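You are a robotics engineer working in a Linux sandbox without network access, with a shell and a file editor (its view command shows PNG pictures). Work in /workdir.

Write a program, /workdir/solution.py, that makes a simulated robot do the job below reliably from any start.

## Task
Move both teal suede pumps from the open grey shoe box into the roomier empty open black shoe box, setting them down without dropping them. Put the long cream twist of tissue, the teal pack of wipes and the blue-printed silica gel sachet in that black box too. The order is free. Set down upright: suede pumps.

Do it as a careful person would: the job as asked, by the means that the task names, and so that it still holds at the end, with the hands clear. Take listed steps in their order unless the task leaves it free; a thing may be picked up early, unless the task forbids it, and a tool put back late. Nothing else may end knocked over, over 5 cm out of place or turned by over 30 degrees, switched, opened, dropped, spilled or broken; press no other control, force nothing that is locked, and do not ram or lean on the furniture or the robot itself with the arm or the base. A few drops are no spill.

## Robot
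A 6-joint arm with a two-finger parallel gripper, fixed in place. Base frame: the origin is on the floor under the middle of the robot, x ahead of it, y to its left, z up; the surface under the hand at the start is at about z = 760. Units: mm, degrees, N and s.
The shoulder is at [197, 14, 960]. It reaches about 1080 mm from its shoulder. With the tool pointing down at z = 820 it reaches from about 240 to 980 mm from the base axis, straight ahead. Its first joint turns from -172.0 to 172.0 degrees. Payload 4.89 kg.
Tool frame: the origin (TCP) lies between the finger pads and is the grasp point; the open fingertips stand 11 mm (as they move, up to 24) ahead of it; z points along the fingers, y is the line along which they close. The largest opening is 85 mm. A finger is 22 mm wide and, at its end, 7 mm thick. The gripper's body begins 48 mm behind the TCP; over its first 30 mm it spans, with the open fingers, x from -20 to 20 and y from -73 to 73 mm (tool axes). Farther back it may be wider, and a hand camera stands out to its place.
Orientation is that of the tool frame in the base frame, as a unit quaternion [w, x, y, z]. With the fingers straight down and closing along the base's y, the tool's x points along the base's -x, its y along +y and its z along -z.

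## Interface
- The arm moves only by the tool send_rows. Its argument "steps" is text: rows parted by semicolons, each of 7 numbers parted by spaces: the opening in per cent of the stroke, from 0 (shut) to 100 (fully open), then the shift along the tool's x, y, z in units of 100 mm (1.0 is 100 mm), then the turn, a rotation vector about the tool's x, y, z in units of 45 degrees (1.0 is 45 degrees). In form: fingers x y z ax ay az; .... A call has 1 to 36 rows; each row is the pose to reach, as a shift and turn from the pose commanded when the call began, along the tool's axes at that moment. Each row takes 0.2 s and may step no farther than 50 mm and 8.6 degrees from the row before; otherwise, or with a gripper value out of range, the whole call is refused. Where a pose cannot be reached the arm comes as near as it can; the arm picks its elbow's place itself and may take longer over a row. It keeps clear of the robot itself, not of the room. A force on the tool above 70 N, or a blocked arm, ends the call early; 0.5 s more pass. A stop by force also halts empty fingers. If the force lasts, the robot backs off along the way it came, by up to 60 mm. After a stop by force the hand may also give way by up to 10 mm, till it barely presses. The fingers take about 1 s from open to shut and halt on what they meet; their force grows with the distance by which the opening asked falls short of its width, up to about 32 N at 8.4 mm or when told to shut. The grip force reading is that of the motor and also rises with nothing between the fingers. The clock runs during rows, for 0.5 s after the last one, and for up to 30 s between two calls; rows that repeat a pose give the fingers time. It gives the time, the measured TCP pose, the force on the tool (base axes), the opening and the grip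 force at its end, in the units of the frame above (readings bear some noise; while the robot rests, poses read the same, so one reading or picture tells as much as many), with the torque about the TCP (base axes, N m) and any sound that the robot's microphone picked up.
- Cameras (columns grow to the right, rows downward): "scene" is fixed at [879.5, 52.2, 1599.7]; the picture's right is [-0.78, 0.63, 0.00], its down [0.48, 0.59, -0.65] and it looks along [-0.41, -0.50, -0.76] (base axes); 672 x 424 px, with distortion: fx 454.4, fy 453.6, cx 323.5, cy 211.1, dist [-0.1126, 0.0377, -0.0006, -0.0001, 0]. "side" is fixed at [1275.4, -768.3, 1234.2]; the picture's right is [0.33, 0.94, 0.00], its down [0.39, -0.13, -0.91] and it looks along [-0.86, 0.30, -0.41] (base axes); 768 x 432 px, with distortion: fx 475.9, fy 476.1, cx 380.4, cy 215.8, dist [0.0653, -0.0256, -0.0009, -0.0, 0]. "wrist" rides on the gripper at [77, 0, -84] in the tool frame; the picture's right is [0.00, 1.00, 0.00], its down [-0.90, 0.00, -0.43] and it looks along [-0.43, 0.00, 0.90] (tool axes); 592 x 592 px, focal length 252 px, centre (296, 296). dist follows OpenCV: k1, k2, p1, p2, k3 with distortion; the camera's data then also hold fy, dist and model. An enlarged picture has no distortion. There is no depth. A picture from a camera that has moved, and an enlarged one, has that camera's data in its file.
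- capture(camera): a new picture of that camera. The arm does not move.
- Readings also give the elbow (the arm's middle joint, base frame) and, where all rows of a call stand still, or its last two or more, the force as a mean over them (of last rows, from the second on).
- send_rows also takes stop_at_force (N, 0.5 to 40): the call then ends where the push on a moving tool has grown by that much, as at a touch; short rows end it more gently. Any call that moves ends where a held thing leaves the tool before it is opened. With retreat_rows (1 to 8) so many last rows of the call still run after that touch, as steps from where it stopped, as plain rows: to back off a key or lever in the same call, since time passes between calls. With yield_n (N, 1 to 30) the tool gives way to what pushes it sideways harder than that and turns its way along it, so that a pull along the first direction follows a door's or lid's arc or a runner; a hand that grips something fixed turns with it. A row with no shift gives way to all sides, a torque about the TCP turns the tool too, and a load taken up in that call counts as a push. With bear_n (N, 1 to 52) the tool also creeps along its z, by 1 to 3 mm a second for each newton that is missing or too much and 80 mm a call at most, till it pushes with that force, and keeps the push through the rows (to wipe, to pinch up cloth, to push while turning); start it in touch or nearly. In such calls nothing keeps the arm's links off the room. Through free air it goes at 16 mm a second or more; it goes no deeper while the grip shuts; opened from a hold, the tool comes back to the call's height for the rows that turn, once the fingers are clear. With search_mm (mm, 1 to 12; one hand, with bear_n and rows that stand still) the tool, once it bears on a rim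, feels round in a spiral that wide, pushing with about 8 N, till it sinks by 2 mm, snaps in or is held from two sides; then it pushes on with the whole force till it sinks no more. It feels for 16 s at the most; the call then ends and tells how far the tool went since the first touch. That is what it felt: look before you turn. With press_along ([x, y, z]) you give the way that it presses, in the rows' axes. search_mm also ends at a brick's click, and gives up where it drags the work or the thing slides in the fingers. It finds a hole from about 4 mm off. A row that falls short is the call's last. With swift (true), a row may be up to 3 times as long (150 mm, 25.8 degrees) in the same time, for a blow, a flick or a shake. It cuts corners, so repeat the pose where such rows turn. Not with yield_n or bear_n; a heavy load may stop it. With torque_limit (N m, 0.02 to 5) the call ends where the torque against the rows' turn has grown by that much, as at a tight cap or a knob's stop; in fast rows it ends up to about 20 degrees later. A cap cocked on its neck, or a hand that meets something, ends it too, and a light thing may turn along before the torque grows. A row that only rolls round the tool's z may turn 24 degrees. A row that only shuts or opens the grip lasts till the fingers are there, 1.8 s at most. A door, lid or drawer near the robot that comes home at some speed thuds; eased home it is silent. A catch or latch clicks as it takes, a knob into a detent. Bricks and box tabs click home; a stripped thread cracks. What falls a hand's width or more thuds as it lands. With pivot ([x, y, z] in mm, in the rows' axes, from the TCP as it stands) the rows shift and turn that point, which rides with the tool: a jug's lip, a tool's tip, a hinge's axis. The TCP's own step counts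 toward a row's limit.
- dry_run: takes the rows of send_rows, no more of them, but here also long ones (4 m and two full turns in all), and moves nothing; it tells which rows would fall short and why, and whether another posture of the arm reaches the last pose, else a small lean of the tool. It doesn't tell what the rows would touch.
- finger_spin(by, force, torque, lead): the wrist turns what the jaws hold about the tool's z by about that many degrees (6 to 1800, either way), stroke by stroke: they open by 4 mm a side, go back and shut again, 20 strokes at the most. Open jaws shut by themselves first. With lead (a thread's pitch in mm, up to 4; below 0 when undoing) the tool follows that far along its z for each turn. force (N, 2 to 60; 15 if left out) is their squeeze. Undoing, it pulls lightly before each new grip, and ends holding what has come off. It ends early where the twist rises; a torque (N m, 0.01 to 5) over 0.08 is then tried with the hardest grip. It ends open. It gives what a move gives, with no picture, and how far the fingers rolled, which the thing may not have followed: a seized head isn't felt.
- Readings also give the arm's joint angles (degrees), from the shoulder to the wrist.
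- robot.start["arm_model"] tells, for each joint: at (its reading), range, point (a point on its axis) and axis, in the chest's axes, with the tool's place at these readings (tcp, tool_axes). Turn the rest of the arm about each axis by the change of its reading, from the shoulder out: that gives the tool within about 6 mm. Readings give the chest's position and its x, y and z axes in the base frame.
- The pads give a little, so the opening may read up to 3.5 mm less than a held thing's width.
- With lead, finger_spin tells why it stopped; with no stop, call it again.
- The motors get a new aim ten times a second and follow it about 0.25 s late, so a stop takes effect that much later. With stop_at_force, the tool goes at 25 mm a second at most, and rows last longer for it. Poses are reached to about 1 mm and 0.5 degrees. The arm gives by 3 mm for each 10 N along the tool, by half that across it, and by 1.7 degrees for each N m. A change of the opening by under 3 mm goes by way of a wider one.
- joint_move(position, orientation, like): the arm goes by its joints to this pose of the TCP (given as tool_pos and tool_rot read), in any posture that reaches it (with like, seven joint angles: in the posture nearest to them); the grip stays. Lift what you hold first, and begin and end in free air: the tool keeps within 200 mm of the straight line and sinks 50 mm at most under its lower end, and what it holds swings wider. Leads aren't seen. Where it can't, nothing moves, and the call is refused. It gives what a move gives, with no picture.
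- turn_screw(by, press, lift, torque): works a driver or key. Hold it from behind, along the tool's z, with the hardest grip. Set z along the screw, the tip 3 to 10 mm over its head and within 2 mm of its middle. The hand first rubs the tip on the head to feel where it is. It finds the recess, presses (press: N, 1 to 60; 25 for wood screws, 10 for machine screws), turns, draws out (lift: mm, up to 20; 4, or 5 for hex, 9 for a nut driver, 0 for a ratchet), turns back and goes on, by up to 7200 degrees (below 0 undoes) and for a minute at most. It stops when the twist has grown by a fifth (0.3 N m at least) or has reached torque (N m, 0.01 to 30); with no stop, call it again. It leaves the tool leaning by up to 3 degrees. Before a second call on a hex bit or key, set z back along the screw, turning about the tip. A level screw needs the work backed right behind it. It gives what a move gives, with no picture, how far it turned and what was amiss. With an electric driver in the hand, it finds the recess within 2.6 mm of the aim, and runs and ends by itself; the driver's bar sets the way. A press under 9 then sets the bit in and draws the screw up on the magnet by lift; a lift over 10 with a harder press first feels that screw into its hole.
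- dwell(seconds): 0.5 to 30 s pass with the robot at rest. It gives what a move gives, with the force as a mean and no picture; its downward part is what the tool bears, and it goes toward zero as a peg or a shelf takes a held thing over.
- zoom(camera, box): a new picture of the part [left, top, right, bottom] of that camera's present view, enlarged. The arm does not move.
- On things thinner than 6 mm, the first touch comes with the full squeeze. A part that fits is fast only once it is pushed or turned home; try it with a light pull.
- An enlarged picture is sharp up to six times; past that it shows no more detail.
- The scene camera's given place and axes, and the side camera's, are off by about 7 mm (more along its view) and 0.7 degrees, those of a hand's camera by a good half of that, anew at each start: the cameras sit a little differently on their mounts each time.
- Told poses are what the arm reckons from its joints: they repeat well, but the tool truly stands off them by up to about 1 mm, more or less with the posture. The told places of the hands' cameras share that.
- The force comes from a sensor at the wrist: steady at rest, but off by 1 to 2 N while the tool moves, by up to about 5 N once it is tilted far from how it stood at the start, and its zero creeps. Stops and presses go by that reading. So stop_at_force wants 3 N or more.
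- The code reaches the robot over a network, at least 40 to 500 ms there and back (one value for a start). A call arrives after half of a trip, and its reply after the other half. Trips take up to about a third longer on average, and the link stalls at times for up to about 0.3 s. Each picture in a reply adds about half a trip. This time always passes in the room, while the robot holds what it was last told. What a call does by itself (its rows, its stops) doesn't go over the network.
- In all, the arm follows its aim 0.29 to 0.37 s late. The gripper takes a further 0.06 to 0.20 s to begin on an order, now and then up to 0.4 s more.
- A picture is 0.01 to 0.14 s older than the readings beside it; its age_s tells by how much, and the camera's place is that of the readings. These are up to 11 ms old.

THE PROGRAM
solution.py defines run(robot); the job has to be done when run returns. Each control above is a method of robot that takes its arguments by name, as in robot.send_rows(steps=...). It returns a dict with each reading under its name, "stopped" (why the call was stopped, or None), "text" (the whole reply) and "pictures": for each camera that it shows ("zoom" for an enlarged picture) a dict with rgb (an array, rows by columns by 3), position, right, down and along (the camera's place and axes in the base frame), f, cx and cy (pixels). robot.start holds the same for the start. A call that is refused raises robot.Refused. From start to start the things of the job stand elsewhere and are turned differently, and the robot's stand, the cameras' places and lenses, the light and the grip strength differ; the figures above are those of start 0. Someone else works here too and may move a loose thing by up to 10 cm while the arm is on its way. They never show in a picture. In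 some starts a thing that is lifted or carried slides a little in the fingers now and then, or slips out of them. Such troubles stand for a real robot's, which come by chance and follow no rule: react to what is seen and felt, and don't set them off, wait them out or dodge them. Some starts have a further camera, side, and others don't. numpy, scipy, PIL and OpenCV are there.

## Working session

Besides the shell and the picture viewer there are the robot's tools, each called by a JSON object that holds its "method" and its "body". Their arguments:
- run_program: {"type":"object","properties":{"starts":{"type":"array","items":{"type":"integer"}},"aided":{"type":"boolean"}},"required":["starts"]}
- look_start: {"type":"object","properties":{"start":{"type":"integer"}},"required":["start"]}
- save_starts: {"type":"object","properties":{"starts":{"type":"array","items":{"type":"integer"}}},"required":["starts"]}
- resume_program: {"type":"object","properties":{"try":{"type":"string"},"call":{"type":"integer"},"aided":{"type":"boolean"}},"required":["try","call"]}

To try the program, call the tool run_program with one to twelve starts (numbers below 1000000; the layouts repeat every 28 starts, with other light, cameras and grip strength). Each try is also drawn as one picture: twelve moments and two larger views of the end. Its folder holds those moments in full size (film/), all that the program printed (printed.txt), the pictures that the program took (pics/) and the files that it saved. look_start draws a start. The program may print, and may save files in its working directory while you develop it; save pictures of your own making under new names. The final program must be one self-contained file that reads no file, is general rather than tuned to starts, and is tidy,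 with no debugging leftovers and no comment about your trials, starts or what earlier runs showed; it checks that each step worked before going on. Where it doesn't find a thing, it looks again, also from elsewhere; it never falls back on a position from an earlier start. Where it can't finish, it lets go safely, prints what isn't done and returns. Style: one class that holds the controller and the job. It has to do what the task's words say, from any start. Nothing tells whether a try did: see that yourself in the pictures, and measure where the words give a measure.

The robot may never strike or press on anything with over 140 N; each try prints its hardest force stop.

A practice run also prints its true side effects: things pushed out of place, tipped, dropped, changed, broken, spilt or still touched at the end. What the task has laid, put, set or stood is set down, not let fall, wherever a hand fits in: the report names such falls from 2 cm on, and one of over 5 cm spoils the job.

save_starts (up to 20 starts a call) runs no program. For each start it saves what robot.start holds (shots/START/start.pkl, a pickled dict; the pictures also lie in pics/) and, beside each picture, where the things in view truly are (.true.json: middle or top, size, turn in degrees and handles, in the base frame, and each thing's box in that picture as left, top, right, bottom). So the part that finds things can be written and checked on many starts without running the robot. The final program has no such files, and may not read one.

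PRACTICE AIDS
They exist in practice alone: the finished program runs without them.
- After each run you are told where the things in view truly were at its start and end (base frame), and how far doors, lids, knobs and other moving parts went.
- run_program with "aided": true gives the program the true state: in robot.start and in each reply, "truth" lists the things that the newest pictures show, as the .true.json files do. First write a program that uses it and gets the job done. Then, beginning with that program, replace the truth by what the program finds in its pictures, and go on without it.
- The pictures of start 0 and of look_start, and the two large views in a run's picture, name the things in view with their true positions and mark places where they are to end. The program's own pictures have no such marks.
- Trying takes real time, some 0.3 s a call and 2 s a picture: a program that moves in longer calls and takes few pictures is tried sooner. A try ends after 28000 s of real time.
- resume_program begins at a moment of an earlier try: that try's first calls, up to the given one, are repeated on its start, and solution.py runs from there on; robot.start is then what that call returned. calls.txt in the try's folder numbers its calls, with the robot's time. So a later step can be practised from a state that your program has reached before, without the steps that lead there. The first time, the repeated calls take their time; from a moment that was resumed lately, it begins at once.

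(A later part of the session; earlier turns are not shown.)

```bash
cd /workdir/dev; wc -l core.py wrap.py mk.sh; cat mk.sh; cat wrap.py; sed -n 1,330p core.py
```

```text
  958 core.py
   43 wrap.py
    2 mk.sh
 1003 total
#!/bin/bash
cd /workdir/dev; cat core.py wrap.py "$@" > ../solution.py


# ---- development wrapper
import time, traceback
def _log(*a): print(*a, file=open('dbg.txt', 'a'))
def _short(v):
    if isinstance(v, np.ndarray) and v.shape == (4, 4): return '<%.0f %.0f %.0f y%.0f t%.0f>' % (*v[:3, 3], yaw_of(v), min(tilt_of(v), 180 - tilt_of(v)))
    if isinstance(v, tuple): return '(' + ' '.join(_short(x) for x in v) + ')'
    if isinstance(v, list): return '[%d]' % len(v)
    if isinstance(v, SimpleNamespace): return 'ns' if not hasattr(v, 'opening') else 'G%s o%d c%.1f' % (_short(v.pose), v.opening, v.cost)
    if isinstance(v, (float, np.floating)): return '%.2f' % v
    return str(v)
_depth = [0]
def _trace(name):
    f = getattr(Packer, name)
    def g(self, *a, **k):
        head = '  ' * _depth[0] + name + ' ' + ' '.join(_short(x) for x in a) + ' ' + ' '.join(f'{n}={_short(x)}' for n, x in k.items())
        big = name in ('pack', 'find', 'pick', 'place', 'let_go', 'drag', 'survey', 'inspect', 'right_up')
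        if big: _log(head)
        _depth[0] += big
        try: r = f(self, *a, **k)
        except Exception as e:
            _log(head, 'RAISED', repr(e))
            if name in ('pick', 'place', 'find', 'survey'): print('T', name, a, e)
            raise
        finally: _depth[0] -= big
        if name == 'send':
            q = self.reading; _log('  ' * _depth[0] + '.', q['time'], _short(a[0][-1]), '->', _short(self.pose()), 'F', q['ft_force'], 'w', q['grip_width'], (q['stopped'] or '')[:90].replace('the force on the tool changed by as much as was asked; the commanded pose now lies on', 'TOUCH'), [l for l in q['text'].split('\n') if 'sound' in l or 'heard' in l] or '')
        elif not big: _log(head, '=>', _short(r))
        return r
    setattr(Packer, name, g)
for _n in ('pack', 'find', 'pick', 'place', 'let_go', 'drag', 'survey', 'inspect', 'send', 'spot', 'confirm', 'fit', 'fit_pump', 'choose_grasp', 'lower', 'feel_hold'): _trace(_n)
_look = Packer.look
def _look2(self):
    self.n = getattr(self, 'n', 0) + 1; _log('  ' * _depth[0] + 'LOOK', self.n); return _look(self)
Packer.look = _look2
_feel = Packer.feel_hold
def _feel2(self, view):
    r = _feel(self, view); a, b, D = self.dbg
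    msg = 'HOLD %s %.2f %.2f x%+.1f z%+.1f p%+.1f' % (self.held, a, b, D[0, 3], D[2, 3], np.degrees(np.arcsin(D[0, 2]))); _log(msg)
    if r or b < 0.5: print('T', msg, r)
    return r
Packer.feel_hold = _feel2
"""Pack two suede pumps, a tissue twist, a pack of wipes and a silica gel sachet into the black shoe box.

Poses are 4 x 4 matrices in the base frame (mm, degrees). A thing's own frame has its origin under
its middle, y along its length (toward a pump's toe) and z up. All seeing is done with the wrist camera.
"""
import itertools
from types import SimpleNamespace

import cv2
import numpy as np
from numpy.linalg import inv, norm
from scipy import ndimage
from scipy.optimize import least_squares, minimize
from scipy.spatial import cKDTree
from scipy.spatial.transform import Rotation

X, Y, Z = np.eye(3)
BENCH, FLOOR, RIM = 760.0, 762.0, 857.0    # heights of the bench top and of a box's floor and rim
CLUTTER, STACKS = 900.0, 1130.0            # heights allowed for what stands behind and beside the boxes
OPEN = 85.0

# The sachet lies under an arch, the left pump overlaps the right one in the grey box,
# and the tissue and the wipes rest on the pumps.
ORDER = ('sachet', 'left', 'right', 'tissue', 'wipes')
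BOXES = ('black', 'grey')
PUMPS = {'left': 1, 'right': -1}
TITLE = {'black': 'black box', 'grey': 'grey box', 'left': 'left pump', 'right': 'right pump',
         'tissue': 'tissue twist', 'wipes': 'pack of wipes', 'sachet': 'silica gel sachet'}
SIZE = {'black': (183, 283, 97), 'grey': (134, 281, 97), 'left': (76, 251, 81), 'right': (76, 251, 81),
        'tissue': (33, 160, 34), 'wipes': (66, 94, 26), 'sachet': (34, 36, 4)}
GRIPPED = {'left': 7, 'right': 7, 'tissue': 32, 'wipes': 65, 'sachet': 35}

# The teal parts of the left pump, as pairs of points on the sole's edge and on the top line.
VAMP = np.array([[-20, 5, 12, -22, 10, 16], [-26, 23, 8, -26, 25, 16], [-31, 53, 5, -22, 43, 27],
                 [-19, 87, 8, -11, 50, 34], [0, 124, 9, 3, 52, 35], [23, 93, 7, 20, 51, 33],
                 [40, 60, 9, 33, 42, 32], [37, 27, 8, 36, 23, 18], [28, 5, 12, 29, 7, 16]], float).reshape(-1, 2, 3)
COUNTER = np.array([[22, -49, 33, 24, -53, 34], [25, -72, 41, 26, -71, 52], [28, -90, 40, 28, -92, 64],
                    [23, -108, 45, 24, -107, 75], [14, -119, 45, 15, -118, 77], [0, -123, 46, 0, -120, 82]],
                   float).reshape(-1, 2, 3)
COUNTER = np.vstack([COUNTER, COUNTER[-2::-1] * (-1, 1, 1)])
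# Its insole, as pairs of points on the two edges.
INSOLE = np.array([[-18, -112, 45, 18, -112, 45], [-25, -72, 41, 25, -72, 41], [-20, -45, 32, 21, -45, 32],
                   [-20, 5, 12, 28, 5, 12], [-29, 45, 6, 38, 45, 6]], float).reshape(-1, 2, 3)

# Rounds of looking over the bench: reach, bearing, height, yaw and forward pitch of the hand.
TOURS = (((560, -62, 1160, -62, 0), (600, -18, 1160, -18, 0), (600, -35, 1100, 45, 0),
          (560, -42, 1100, -130, 0), (720, -42, 1130, -42, 15)),
         ((640, -70, 1170, -110, 0), (700, -52, 1170, -52, 5), (540, -40, 1170, -40, 0),
          (700, -28, 1170, 10, 5), (660, -5, 1170, 35, 0)))


def turn(axis, degrees):
    T = np.eye(4)
    T[:3, :3] = Rotation.from_rotvec(np.multiply(axis, degrees), degrees=True).as_matrix()
    return T


def shift(x, y, z):
    T = np.eye(4)
    T[:3, 3] = x, y, z
    return T


def flat(x, y, z, yaw):
    return shift(x, y, z) @ turn(Z, yaw)


def apply(T, points):
    return np.asarray(points) @ T[:3, :3].T + T[:3, 3]


def yaw_of(T):
    return np.degrees(np.arctan2(T[1, 0], T[0, 0]))


def tilt_of(T):
    return np.degrees(np.arccos(np.clip(T[2, 2], -1, 1)))


def ramp(values, zero, one):
    return np.clip((values - zero) / (one - zero), 0, 1)


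DOWN = turn(Y, 180)


class Trouble(Exception):
    """A step did not work out."""


class Packer:
    def __init__(self, robot):
        self.robot, self.reading, self.opening = robot, robot.start, OPEN
        self.at = {}               # where each box and thing was last seen or put
        self.packed = set()        # things seen lying in the black box
        self.held = self.hold = None   # the thing in the fingers, and its pose in the tool frame
        self.doubted = None        # the last place at which a close look did not show the thing
        self.bumps = []            # tool poses on the way down to which the hand met something
        self.mount = np.eye(4)     # correction of the wrist camera's told pose
        self.bay = None            # the free stretch of bench between the stacks
        model, chest = robot.start['arm_model'], np.array(robot.start['chest position'])
        P, A = np.array(model['point']) + chest, np.array(model['axis'])
        self.links = SimpleNamespace(
            pivot=P[0], tool=(model['tcp'] + chest - P[5]) @ A[6], wrist=abs((P[6] - P[5]) @ A[5]),
            side=(P[5] - P[0]) @ A[1], wrist_side=(P[5] - P[4]) @ A[1],
            upper=norm(np.cross(P[3] - P[1], A[1])), fore=norm(np.cross(P[4] - P[3], A[1])))

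    # ---------------------------------------------------------------- the job

    def run(self):
        faults = {}
        try:
            self.survey()
            for name in ORDER:
                faults[name] = self.pack(name)
            self.inspect(faults)
        except (Trouble, self.robot.Refused) as trouble:
            self.let_go()
            faults.update({name: str(trouble) for name in ORDER if name not in self.packed})
        for name, fault in faults.items():
            if fault:
                print(f'Not done: {TITLE[name]} ({fault}).')
        if not any(faults.values()):
            print('Done: all five things lie in the black box and the pumps stand upright.')

    def survey(self):
        views = self.tour(TOURS[0])
        self.calibrate([self.view(self.robot.start['pictures']['wrist'], self.robot.start)] + views)
        for again in (False, True):
            if again:
                views = self.tour(TOURS[1])
            if all(name in self.at or self.spot(name, views) for name in BOXES) and self.chart(views):
                break
        else:
            raise Trouble('the two open boxes were not found')
        for name in ORDER:
            if name not in PUMPS:
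                self.spot(name, views)

    def pack(self, name):
        """Bring one thing into the black box. Returns None, or what went wrong last."""
        fault = 'it does not stay in the box'
        for tries_left in range(6, -1, -1):
            try:
                if not self.find(name):
                    return 'it was not found'
                if self.is_home(name):
                    self.packed.add(name)
                    return None
                if tries_left and self.pick(name):
                    self.place(name)
            except (Trouble, self.robot.Refused) as trouble:
                fault = str(trouble)
                self.let_go()
        return fault

    def inspect(self, faults):
        """A last look into the box; a thing that is no longer in place is packed again."""
        views = [self.look_at('black')]
        self.spot('black', views, near=self.at['black'])
        for name in ORDER[1:]:
            if name in self.packed and not (self.confirm(name, views) and self.is_home(name)):
                self.packed.discard(name)
                faults[name] = self.pack(name)

    def is_home(self, name):
        T = self.at[name]
        return self.box_at(T) == 'black' and (name not in PUMPS or tilt_of(T) < 10)

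    def box_at(self, T):
        return next((box for box in BOXES if box in self.at
                     and np.all(abs((inv(self.at[box]) @ T)[:2, 3]) < np.array(SIZE[box][:2]) / 2)), None)

    def pick(self, name):
        """Grip and lift a thing. Returns False if it had to be drawn into the open first."""
        T, grasp = self.at[name], self.choose_grasp(name)
        if grasp is None:
            self.drag(name)
            return False
        target = T @ grasp.pose
        self.travel(self.hover(target, T[2, 3]))
        self.grip(grasp.opening)
        if self.line(shift(0, 0, 45) @ target, 5, stop_at_force=6):
            self.bumps.append(target)
            raise Trouble('something stands in the way of the hand')
        seen_twice = self.doubted is not None and norm((T - self.doubted)[:3, 3]) < 6
        if not seen_twice and not self.confirm(name, [self.look()], slack=11):
            self.doubted = T
            raise Trouble('it was moved')
        self.at[name] = T
        if self.line(shift(0, 0, 3 if name == 'sachet' else 0) @ target, 5, stop_at_force=5):
            if self.pose()[2, 3] > target[2, 3] + 6:
                self.bumps.append(target)
                raise Trouble('the fingers met something on the way down')
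        if name == 'sachet':
            self.line(shift(0, 0, -9) @ target, 1, stop_at_force=3)
            growth = self.tip(GRIPPED[name]) - self.tip(grasp.opening)
            self.line(shift(0, 0, growth + 0.5) @ self.pose(), 5)
        self.grip(0)
        if not self.grips(name):
            self.grip(grasp.opening)
            raise Trouble('the fingers did not close on it')
        self.held, self.hold, self.origin = name, inv(grasp.pose), self.pose()
        if name in PUMPS:
            self.memorise(self.look())
        if self.line(self.hover(target, T[2, 3]), 12):
            raise Trouble('it caught on something while being lifted')
        return True

    def place(self, name):
        if name in PUMPS:
            self.feel_hold(self.look())
        allowed = 8 if name in PUMPS else 15
        for _ in range(4):
            rating, goal = self.choose_goal(name, self.hold)
            if rating < -3:
                raise Trouble('the hand cannot reach its place in the box')
            self.travel(self.hover(goal @ inv(self.hold), goal[2, 3]))
            view = self.look()
            if not self.confirm('black', [view], slack=9):
                if not self.find('black'):
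                    raise Trouble('the black box was not found')
                continue
            if name in PUMPS and self.feel_hold(view):
                continue
            target = goal @ inv(self.hold)
            early = self.lower(target, FLOOR - goal[2, 3])
            if early < allowed:
                if name == 'left' and goal[:3, 1] @ self.at['black'][:3, 1] < 0:
                    self.at['black'] = self.at['black'] @ turn(Z, 180)
                self.release(shift(0, 0, 0 if name in PUMPS else early) @ goal)
                return
            self.bumps.append(target)
            self.rise()
            self.find('black')
            allowed = 20 if name in PUMPS else 32    # a second early touch means that it hangs lower in the fingers
        raise Trouble('it does not go down into the box')

    def lower(self, target, depth=0):
        """Lower what is held till it rests on something. Returns how far above the target that was."""
        if not self.line(shift(0, 0, 16) @ target, 5, stop_at_force=6):
            if not self.line(shift(0, 0, depth - 15) @ target, 1.5, stop_at_force=6 if self.held in PUMPS else 3):
                raise Trouble('nothing was felt under it')
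        return self.pose()[2, 3] - target[2, 3]

    def release(self, place):
        name, self.held = self.held, None
        self.at[name] = place
        self.grip(min(OPEN, self.reading['grip_width'] + (16 if name in PUMPS else 10)))
        self.rise()

    def let_go(self):
        """End up with empty fingers above the boxes; what is held goes back to where it was taken from."""
        try:
            if self.held:
                self.rise()
                self.travel(self.hover(self.origin, self.at[self.held][2, 3]))
        except (Trouble, self.robot.Refused):
            pass
        try:
            if self.held:
                here = self.pose()
                self.lower(shift(0, 0, BENCH - (here @ self.hold)[2, 3]) @ here)
        except (Trouble, self.robot.Refused):
            pass
        try:
            if self.held:
                self.release(self.pose() @ self.hold)
            self.rise()
        except (Trouble, self.robot.Refused):
            pass

    def drag(self, name):
        """Draw a small thing away from a wall with the shut fingertips, so that the open hand fits round it."""
        if name in PUMPS:
            raise Trouble('there is no room for the hand at its heel')
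        top = self.at[name][:3, 3] + (0, 0, SIZE[name][2])
        blocks, depth = self.obstacles(skip=[name]), lambda p: apply(inv(self.bay.frame), p)[1]
        ways = [apply(turn(Z, a), 55 * X) for a in range(0, 360, 20)]
        way = max((w for w in ways if depth(top + w) > min(depth(top), -240)),
                  key=lambda w: self.gap(np.array([[*top + w * s, 0] for s in (0.5, 1)]), blocks).sum())
        hands = [shift(*top) @ turn(np.cross(Z, way) / 55, lean) @ turn(Z, yaw) @ DOWN @ shift(0, 0, -self.tip(0))
                 for lean in (0, 10, 20, 30) for yaw in range(0, 360, 15)]
        rate = lambda T: min(self.rate(shift(*way * s) @ T, 0, top[2], blocks) for s in (0, 1)) - tilt_of(T @ DOWN) / 10
        hand = max(hands, key=rate)
        if rate(hand) < -2:
            raise Trouble('there is no room for the hand round it')
        self.travel(self.hover(hand, top[2]))
        self.grip(0)
        self.line(shift(0, 0, 14) @ hand, 5, stop_at_force=5)
        if not self.line(shift(0, 0, -12) @ hand, 1.5, stop_at_force=4) or self.pose()[2, 3] > hand[2, 3] + 8:
            raise Trouble('the fingertips did not land on it')
        self.send([self.pose()] * 5, bear_n=6)
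        self.line(shift(*way) @ self.pose(), 4, bear_n=6)
        self.at[name] = shift(*way) @ self.at[name]
        self.rise()

    # ---------------------------------------------------------------- planning

    def grasps(self, name):
        """Ways to hold a thing: a pump by one wall of its heel counter, the others across their width."""
        if name in PUMPS:
            for wall, lean, flip in itertools.product((-1, 1), (0, 10, 15, 20, 25, 30, -10), (90, 270)):
                tip = shift(25.5 * wall, -86 - lean / 6, 44 + 11 * np.sin(np.radians(abs(lean))))
                pose = tip @ turn(X, -lean) @ turn(Z, flip) @ DOWN @ shift(0, 0, -self.tip(GRIPPED[name]))
                yield SimpleNamespace(pose=pose, opening=26, cost=abs(lean) / 5 + 3 * (pose[1, 0] < 0))
            return
        thin = name == 'sachet'
        for yaw, lean, play in itertools.product(range(90, 450, 90 if thin else 180),
                                                 (0,) if thin else (0, 10, -10), (20, 13)):
            tip = shift(0, 0, (0.5 if thin else 6) + 11 * np.sin(np.radians(abs(lean))))
            pose = tip @ turn(Z, yaw) @ turn(Y, lean) @ DOWN @ shift(0, 0, -self.tip(GRIPPED[name]))
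            yield SimpleNamespace(pose=pose, opening=min(OPEN, GRIPPED[name] + play),
                                  cost=abs(lean) / 5 + (20 - play) / 3)

    def goals(self, name):
        """Places in the black box. Once the left pump is in, the box's y points toward that pump's toe."""
        box = self.at['black'] @ shift(0, 0, FLOOR - BENCH)
        frames = [box] if 'left' in self.packed else [box, box @ turn(Z, 180)]
        for B in frames:
            if name == 'left':
                yield B @ shift(32.5, 0, 0)
            elif name == 'right':
                yield B @ flat(-43.5, 0, 0, 180)
            elif name == 'sachet':
                yield from (B @ flat(x, y, 0, a) for x, y in ((33, -45), (-43, 45)) for a in range(0, 360, 90))
            elif name == 'wipes':
                yield from (B @ flat(-25, 0, 30, a) for a in (90, 270))
            elif 'left' in self.packed:
                seat = self.at['left'] @ shift(0, -38, 30)
```

```bash
cd /workdir/dev; sed -n 330,680p core.py
```

```text
                seat = self.at['left'] @ shift(0, -38, 30)
                yield from (seat @ turn(Y, -roll) @ turn(X, -15) @ turn(Z, a) for roll in (0, 8) for a in (0, 180))
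            else:
                yield from (B @ flat(25, 0, 0, a) for a in (0, 180))

    def choose_goal(self, name, hold):
        blocks = self.obstacles(skip=[name] if name in PUMPS else ORDER)
        return max(((self.rate(goal @ inv(hold), GRIPPED[name] + 10, goal[2, 3], blocks), goal)
                    for goal in self.goals(name)), key=lambda entry: entry[0])

    def choose_grasp(self, name):
        """The grasp with the most room both where the thing is taken and where it is put."""
        T, blocks, options = self.at[name], self.obstacles(skip=[name]), []
        for grasp in self.grasps(name):
            taking = self.rate(T @ grasp.pose, grasp.opening, T[2, 3], blocks)
            if taking > (0 if name in PUMPS else 2):
                putting = self.choose_goal(name, inv(grasp.pose))[0]
                options.append((min(taking, putting) + 0.3 * max(taking, putting) - grasp.cost, putting, grasp))
        if not options:
            return None
        _, putting, grasp = max(options, key=lambda entry: entry[0])
        if putting < -3:
            raise Trouble('the hand cannot reach its place in the box')
        return grasp

    def hover(self, T, bottom):
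        """The pose straight over T that brings a thing's underside well above the rims, as far as reach allows."""
        poses = [shift(0, 0, RIM + margin - bottom) @ T for margin in (45, 37, 29, 22)]
        return next((P for P in poses if self.reachable(P, 20)), poses[-1])

    def rate(self, T, opening, bottom, blocks):
        """Room (mm) on the way down to T, less a little for awkward postures and more for earlier bumps."""
        top = self.hover(T, bottom)
        if not (self.reachable(T) and self.reachable(top)):
            return -1000
        room = min(self.clearance(shift(0, 0, h) @ T, opening, blocks) for h in np.linspace(0, top[2, 3] - T[2, 3], 7))
        bumps = sum(norm((T - B)[:2, 3]) < 12 and norm((T - B)[:3, :3]) < 0.2 for B in self.bumps)
        return (min(12, room) - 9 * bumps
                - max(0, 20 - self.arm(top).spare) / 4 - max(0, abs(self.arm(T).roll) - 90) / 40)

    @staticmethod
    def tip(opening):
        """How far the fingertips stand ahead of the TCP."""
        return np.sqrt(57.5 ** 2 - (opening / 2 - 5.5) ** 2) - 33

    def hand(self, opening):
        """Spheres (x, y, z, radius) that cover the hand, in the tool frame; the fingers come first."""
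        tip, half = self.tip(opening), opening / 2
        link = np.linspace((half + 25.5, tip - 47), (57.5 + opening / 14, -64 - opening / 3.6), 5)
        spheres = []
        for side, edge in itertools.product((-1, 1), repeat=2):
            spheres += [(7.5 * edge, side * (half + 3.5), tip - 3.5, 3.5)]
            spheres += [(4 * edge, side * (half + 7), tip - back, 7) for back in (14, 26, 38)]
            spheres += [(9 * edge, side * y, z, 6.5) for y, z in link]
        spheres += [(-42, y, z, 14) for y in (-6, 6) for z in (-93, -110)]
        spheres += [(81, -10, -100, 18), (81, 10, -100, 18), (55, 0, -112, 10), (0, 0, -66, 21)]
        spheres += [(0, -24, -112, 16), (0, 24, -112, 16), (-24, 0, -112, 14), (24, 0, -112, 14)]
        spheres += [(0, 0, z, 41) for z in (-140, -175, -210, -245, -270)]
        return np.array(spheres, float)

    def load(self):
        """Spheres that cover what is held, in the tool frame."""
        if not self.held:
            return np.zeros((0, 4))
        a, b, c = np.array(SIZE[self.held]) / 2
        r = min(a, c, 20)
        centres = [(x * (1 - 0.8 * (self.held in PUMPS and y > 90)), y, r)
                   for x in (r - a, a - r) for y in np.linspace(r - b, b - r, 9)]
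        return np.c_[apply(self.hold, centres), np.full(len(centres), r)]

    def arm(self, T):
        """The arm's posture for a tool pose: reach to spare, the last joint's angle, and spheres over its links."""
        L = self.links
        centre = T[:3, 3] - L.tool * T[:3, 2] - L.pivot
        swing = np.arctan2(centre[1], centre[0]) - np.arcsin(min(1, L.side / np.hypot(*centre[:2])))
        out, side = np.array([np.cos(swing), np.sin(swing), 0]), np.array([-np.sin(swing), np.cos(swing), 0])
        link = np.cross(T[:3, 2], side)
        link /= norm(link)
        wrist = centre - L.wrist * link
        span = np.hypot(wrist @ out, wrist[2])
        bend = np.arccos(np.clip((span ** 2 + L.upper ** 2 - L.fore ** 2) / (2 * span * L.upper), -1, 1))
        rise = np.arctan2(wrist[2], wrist @ out) + bend
        end, elbow = wrist - L.wrist_side * side, L.upper * (np.cos(rise) * out + np.sin(rise) * Z)
        points = np.array([wrist, wrist + 25 * side, wrist - 60 * side, end - 18 * side, *np.linspace(end, elbow, 6)])
        return SimpleNamespace(spare=min(L.upper + L.fore - span, wrist @ out - 130),
                               roll=np.degrees(np.arctan2(link @ T[:3, 1], -link @ T[:3, 0])),
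                               spheres=np.c_[points + L.pivot, np.full(len(points), 44)])

    def reachable(self, T, margin=6):
        posture = self.arm(T)
        return posture.spare > margin and abs(posture.roll) < 168

    def obstacles(self, skip=()):
        """Blocks (pose, half sizes) to keep off: box walls, loose things, and all that lies outside the bay."""
        blocks = []
        for name, T in self.at.items():
            a, b, c = np.array(SIZE[name]) / 2
            if name in BOXES:
                blocks += [(T @ shift(s * (a - 2), 0, c), (2, b, c)) for s in (-1, 1)]
                blocks += [(T @ shift(0, s * (b - 2), c), (a, 2, c)) for s in (-1, 1)]
            elif name in PUMPS and name not in skip:
                blocks += [(T @ shift(0, -92, c), (28, 32, c)), (T @ shift(0, 30, 14), (30, 92, 14))]
            elif name not in skip and name != 'sachet':
                blocks.append((T @ shift(0, 0, c), (a, b, c)))
        if self.bay:
            frame, corners = self.bay.frame, apply(inv(self.bay.frame), self.corners())
            low, high = min(self.bay.low, corners[:, 0].min()), max(self.bay.high, corners[:, 0].max())
            blocks.append((frame @ shift(0, corners[:, 1].max() + 500, 0), (1000, 500, CLUTTER - BENCH)))
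            blocks += [(frame @ shift(u, 500 - 50, 0), (500, 500, STACKS - BENCH)) for u in (low - 500, high + 500)]
        return blocks

    @staticmethod
    def gap(spheres, blocks):
        """Each sphere's distance from the nearest block."""
        if not blocks:
            return np.full(len(spheres), 1000.0)
        poses, halves = np.array([b[0] for b in blocks]), np.array([b[1] for b in blocks])
        q = abs((spheres[:, :3] - poses[:, None, :3, 3]) @ poses[:, :3, :3]) - halves[:, None]
        return (norm(np.maximum(q, 0), axis=2) + np.minimum(q.max(2), 0)).min(0) - spheres[:, 3]

    def clearance(self, T, opening, blocks, load=np.zeros((0, 4))):
        """Least room round the hand. The wrist rides high, so its nearness to the stacks only counts a little."""
        spheres = np.vstack([self.hand(opening), load])
        spheres[:, :3] = apply(T, spheres[:, :3])
        wrist = self.gap(self.arm(T).spheres, blocks).min()
        return min(self.gap(spheres, blocks).min(), max(wrist, 9 + wrist / 20))

    # ---------------------------------------------------------------- moving

    def pose(self, reading=None):
        reading = reading or self.reading
        T = shift(*reading['tool_pos'])
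        T[:3, :3] = Rotation.from_quat(np.roll(reading['tool_rot'], -1)).as_matrix()
        return T

    def send(self, poses, **options):
        """Run through the poses. Returns whether the arm was stopped; raises if the held thing is gone."""
        for first in range(0, len(poses), 36):
            steps = [inv(self.pose()) @ T for T in poses[first:first + 36]]
            rows = [(100 * self.opening / OPEN, *D[:3, 3] / 100,
                     *Rotation.from_matrix(D[:3, :3]).as_rotvec(degrees=True) / 45) for D in steps]
            text = ';'.join(' '.join(f'{value:.4f}' for value in row) for row in rows)
            self.reading = self.robot.send_rows(steps=text, **options)
            if self.held and self.reading['stopped'] and not options:
                self.reading = {**self.robot.dwell(seconds=1), 'stopped': self.reading['stopped']}
            if self.held and not self.grips(self.held):
                name, self.held = self.held, None
                T = self.pose() @ self.hold
                self.at[name] = flat(*T[:2, 3], FLOOR, yaw_of(T))
                raise Trouble('it slipped out of the fingers')
            if self.reading['stopped']:
                return True
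        return False

    def grips(self, name):
        return abs(self.reading['grip_width'] - GRIPPED[name]) < (4 if name in PUMPS else 9)

    def grip(self, opening):
        self.opening = opening
        self.send([self.pose()])

    def line(self, T, pace, **options):
        """Go straight to T by at most `pace` mm a row. Returns whether the arm was stopped."""
        start = self.pose()
        D = inv(start) @ T
        spin = Rotation.from_matrix(D[:3, :3]).as_rotvec(degrees=True)
        count = int(np.ceil(max(norm(D[:3, 3]) / pace, norm(spin) / 6, 1)))
        return self.send([start @ shift(*D[:3, 3] * s) @ turn(spin, s) for s in np.arange(1, count + 1) / count],
                         **options)

    def rise(self):
        here = self.pose()
        spheres = np.vstack([self.hand(self.reading['grip_width']), self.load()])
        top = self.hover(here, (apply(here, spheres[:, :3])[:, 2] - spheres[:, 3]).min())
        if top[2, 3] > here[2, 3] + 3 and self.line(top, 12):
            raise Trouble('the hand caught on something while rising')

    def to_polar(self, T):
        """A tool pose as reach, bearing, height, yaw and lean (two parts), which blend without winding the wrist."""
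        axis = np.cross(-Z, T[:3, 2])
        lean = axis / max(norm(axis), 1e-9) * tilt_of(T @ DOWN)
        d = T[:3, 3] - self.links.pivot
        bearing = np.degrees(np.arctan2(d[1], d[0]))
        yaw = (yaw_of(turn(-lean, 1) @ T @ DOWN) - bearing + 190) % 360 + bearing - 190
        return np.array([np.hypot(*d[:2]), bearing, T[2, 3], yaw, *apply(turn(Z, -yaw), lean)[:2]])

    def from_polar(self, v):
        x, y, _ = self.links.pivot + apply(turn(Z, v[1]), v[0] * X)
        return flat(x, y, v[2], v[3]) @ turn([v[4], v[5], 0], 1) @ DOWN

    def route(self, stations):
        pace, spin = (28, 6) if self.held else (45, 8)
        path = []
        for a, b in zip(stations, stations[1:]):
            d = b - a
            length = norm([d[0], max(a[0], b[0]) * np.radians(d[1]), d[2]])
            rows = max(length / pace, (abs(d[3]) + np.hypot(d[4], d[5]) * (1 + abs(d[3]) / 180)) / spin)
            if rows > 0.02:
                speed = np.r_[0.5, np.ones(int(np.ceil(rows))), 0.5]
                path += [self.from_polar(a + d * s) for s in np.cumsum(speed) / speed.sum()]
        return path

    def travel(self, T):
        """Go to T directly if that is clear, else by way of the free air nearer to the robot and higher up."""
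        here, blocks, load = self.pose(), self.obstacles(skip=[self.held]), self.load()
        a, b = self.to_polar(here), self.to_polar(T)
        room = lambda P: self.clearance(P, max(self.opening, self.reading['grip_width']), blocks, load)
        best = None
        for height, reach in [(0, 2000)] + list(itertools.product((0, 1000, 1060, 1160), (800, 700, 600, 500))):
            via = [np.r_[min(v[0], reach), v[1], max(v[2], height), v[3:]] for v in (a, b)]
            path = self.route([a, *via, b])
            if not path:
                return
            if not all(self.reachable(P, 2) for P in path):
                continue
            rooms = np.array([room(P) for P in path])
            steps = np.arange(len(path))
            wanted = np.minimum(25, np.minimum(room(here) + steps, rooms[-1] + steps[::-1]) - 2)
            if best is None or (rooms - wanted).min() > best[0]:
                best = (rooms - wanted).min(), rooms.min(), path
            if best[0] >= 0:
                break
        if best is None or best[1] < min(0, room(here) - 2):
            raise Trouble('there is no free way for the arm')
        if self.send(best[2]) or norm(self.pose()[:3, 3] - T[:3, 3]) > 8:
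            raise Trouble('the arm did not get where it was sent')

    # ---------------------------------------------------------------- looking

    def tour(self, stations):
        views = []
        for reach, bearing, height, yaw, pitch in stations:
            self.travel(self.from_polar([reach, bearing, height, yaw, 0, -pitch]))
            views.append(self.look())
        return views

    def look_at(self, name, aside=0):
        """Look down on a box or thing with its length across the picture; `aside` shifts the camera along it."""
        T, blocks, now = self.at[name], self.obstacles(skip=[self.held]), self.to_polar(self.pose())
        point = apply(T, aside * Y)
        bearing = self.to_polar(shift(*point) @ DOWN)[1] - 8
        if not self.held:
            self.opening = OPEN
        options = []
        for yaw, lean, distance in itertools.product(range(0, 360, 30), range(0, 45, 5), (320, 380)):
            P = (flat(*point[:2], 810, bearing) @ turn(Y, -lean) @ turn(Z, yaw_of(T) + yaw - bearing) @ DOWN
                 @ shift(-77, 0, 84 - distance))
            if self.reachable(P, 12):
                skew = abs(np.sin(np.radians(yaw))) * (SIZE[name][1] > 200)
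                options.append((abs(self.to_polar(P)[3] - now[3]) / 25 + lean / 2 + 12 * skew + distance / 20, P))
        for _, P in sorted(options, key=lambda entry: entry[0]):
            if self.clearance(P, self.opening, blocks, self.load()) > 20:
                self.travel(P)
                return self.look()
        raise Trouble('there is no place to look from')

    def find(self, name):
        """Look for a box or thing where it was; failing that, all over the bench. Returns whether it was found."""
        if name in PUMPS and name not in self.at:
            self.at[name] = self.at['grey']
        for stations in TOURS[::-1]:
            if name in self.at and self.seek(name):
                return True
            views = self.tour(stations)
            for other in dict.fromkeys((*BOXES, name)):
                self.spot(other, views)
        return name in self.at and self.seek(name)

    def seek(self, name):
        """Look at the last known place from above and, if need be, from either side of there."""
        box, views = self.box_at(self.at[name]), []
        for aside in (0, 70, -70):
            views.append(self.look_at(box or name, aside))
            if box and not self.spot(box, views, near=self.at[box]):
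                continue
            if name == box or box == 'black' and self.confirm(name, views) or self.spot(name, views, near=self.at[name]):
                return True
        return False

    def look(self):
        return self.view(self.robot.capture(camera='wrist')['pictures']['wrist'], self.reading)

    def view(self, picture, reading):
        """A picture with its camera, its colour maps, and masks of what the hand and its load leave in sight."""
        U, _, V = np.linalg.svd(np.array([picture['right'], picture['down'], picture['along']]).T)
        told = shift(*picture['position'])
        told[:3, :3] = U @ V
        f, cx, cy = picture['f'], picture['cx'], picture['cy']
        view = SimpleNamespace(rgb=picture['rgb'], pose=told @ self.mount, K=np.array([[f, 0, cx], [0, f, cy], [0, 0, 1]]))
        colour = cv2.GaussianBlur(view.rgb.astype(np.float32), (0, 0), 0.8) + 8
        red, green, _ = (colour / np.maximum(200, np.percentile(colour, 99.8, axis=(0, 1)))).T.swapaxes(1, 2)
        tint = np.log(colour[..., 1:].mean(2) / colour[..., 0])
        tint -= np.median(tint[abs(tint) < 0.2 + abs(tint).min()])
        light = ramp(green, 0.5, 0.75) * ramp(tint, -0.2, -0.12)
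        view.maps = {'edge': np.log(colour + 12), 'light': light, 'teal': ramp(tint, 0.08, 0.48) * (1 - light),
                     'blue': ramp(green, 0.45, 0.6) * ramp(tint, 0.03, 0.15) * ramp(red, 0.99, 0.94),
                     'pink': ramp(tint, -0.16, -0.24) * ramp(green, 0.25, 0.35),
                     'lining': ramp(abs(tint), 0.14, 0.08) * ramp(green, 0.22, 0.34)}
        mask = np.ones(tint.shape, np.uint8)
        mask[int(cy + 0.5 * f):] = 0
        masks = []
        for spheres in (self.hand(reading['grip_width'])[:36], self.load()):
            for centre, radius in zip(apply(inv(view.pose) @ self.pose(reading), spheres[:, :3]), spheres[:, 3]):
                if centre[2] > 15:
                    u, v, _ = view.K @ centre / centre[2]
                    cv2.circle(mask, (int(u), int(v)), int((radius + 5) * f / centre[2]), 0, -1)
            masks.append(mask.copy())
        view.past_fingers, view.clear = masks
        return view

    def calibrate(self, views):
        """Correct the camera's mount so that rays to the same spots meet, and meet on the bench where it is bare."""
        features = []
        for view in views:
            grey = cv2.createCLAHE(3, (4, 4)).apply(cv2.cvtColor(view.rgb, cv2.COLOR_RGB2GRAY))
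            sift = cv2.SIFT_create(contrastThreshold=0.015, enable_precise_upscale=True)
            points, marks = sift.detectAndCompute(grey, cv2.erode(view.clear, np.ones((15, 15))))
            rays = np.array([(*p.pt, 1) for p in points]) @ inv(view.K).T
            features.append((rays / norm(rays, axis=1, keepdims=True), marks))
        pairs = np.array([(i, j, *features[i][0][best.queryIdx], *features[j][0][best.trainIdx])
                          for i, j in itertools.combinations(range(len(views)), 2)
                          for best, second in cv2.BFMatcher().knnMatch(features[i][1], features[j][1], k=2)
                          if best.distance < 0.8 * second.distance])
        told = np.array([view.pose for view in views])

        def meet(x):
            A, B = (told @ shift(*x[:3]) @ turn(x[3:], 1))[pairs[:, :2].astype(int).T]
            a, b = (np.einsum('nij,nj->ni', C[:, :3, :3], rays) for C, rays in ((A, pairs[:, 2:5]), (B, pairs[:, 5:])))
            normal, base = np.cross(a, b), B[:, :3, 3] - A[:, :3, 3]
            sine = norm(normal, axis=1) + 1e-9
            along_a, along_b = ((np.cross(base, ray) * normal).sum(1) / sine ** 2 for ray in (b, a))
            miss = (normal * base).sum(1) / sine / (np.hypot(along_a, along_b) + 1e-9) * views[0].K[0, 0]
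            return miss, A[:, 2, 3] + a[:, 2] * along_a - BENCH, sine

        def residuals(x):
            miss, height, sine = meet(x)
            return np.r_[miss, 0.4 * (height * sine)[on_bench], x / (20, 20, 25, 2, 2, 2)]

        x = np.zeros(6)
        miss, height, sine = meet(x)
        pairs = pairs[(abs(miss) < 12) & (abs(height - 90) < 150) & (sine > 0.1)]
        on_bench = np.zeros(len(pairs), bool)
        for scale in (3, 1, 0.4, 0.4):
            x = least_squares(residuals, x, loss='cauchy', f_scale=scale).x
            miss, height, _ = meet(x)
            on_bench = (abs(miss) < 1) & (abs(height) < 8)
        if on_bench.sum() < 40:
            raise Trouble('the wrist camera could not be calibrated')
        self.mount = shift(*x[:3]) @ turn(x[3:], 1)
        for view in views:
            view.pose = view.pose @ self.mount
```

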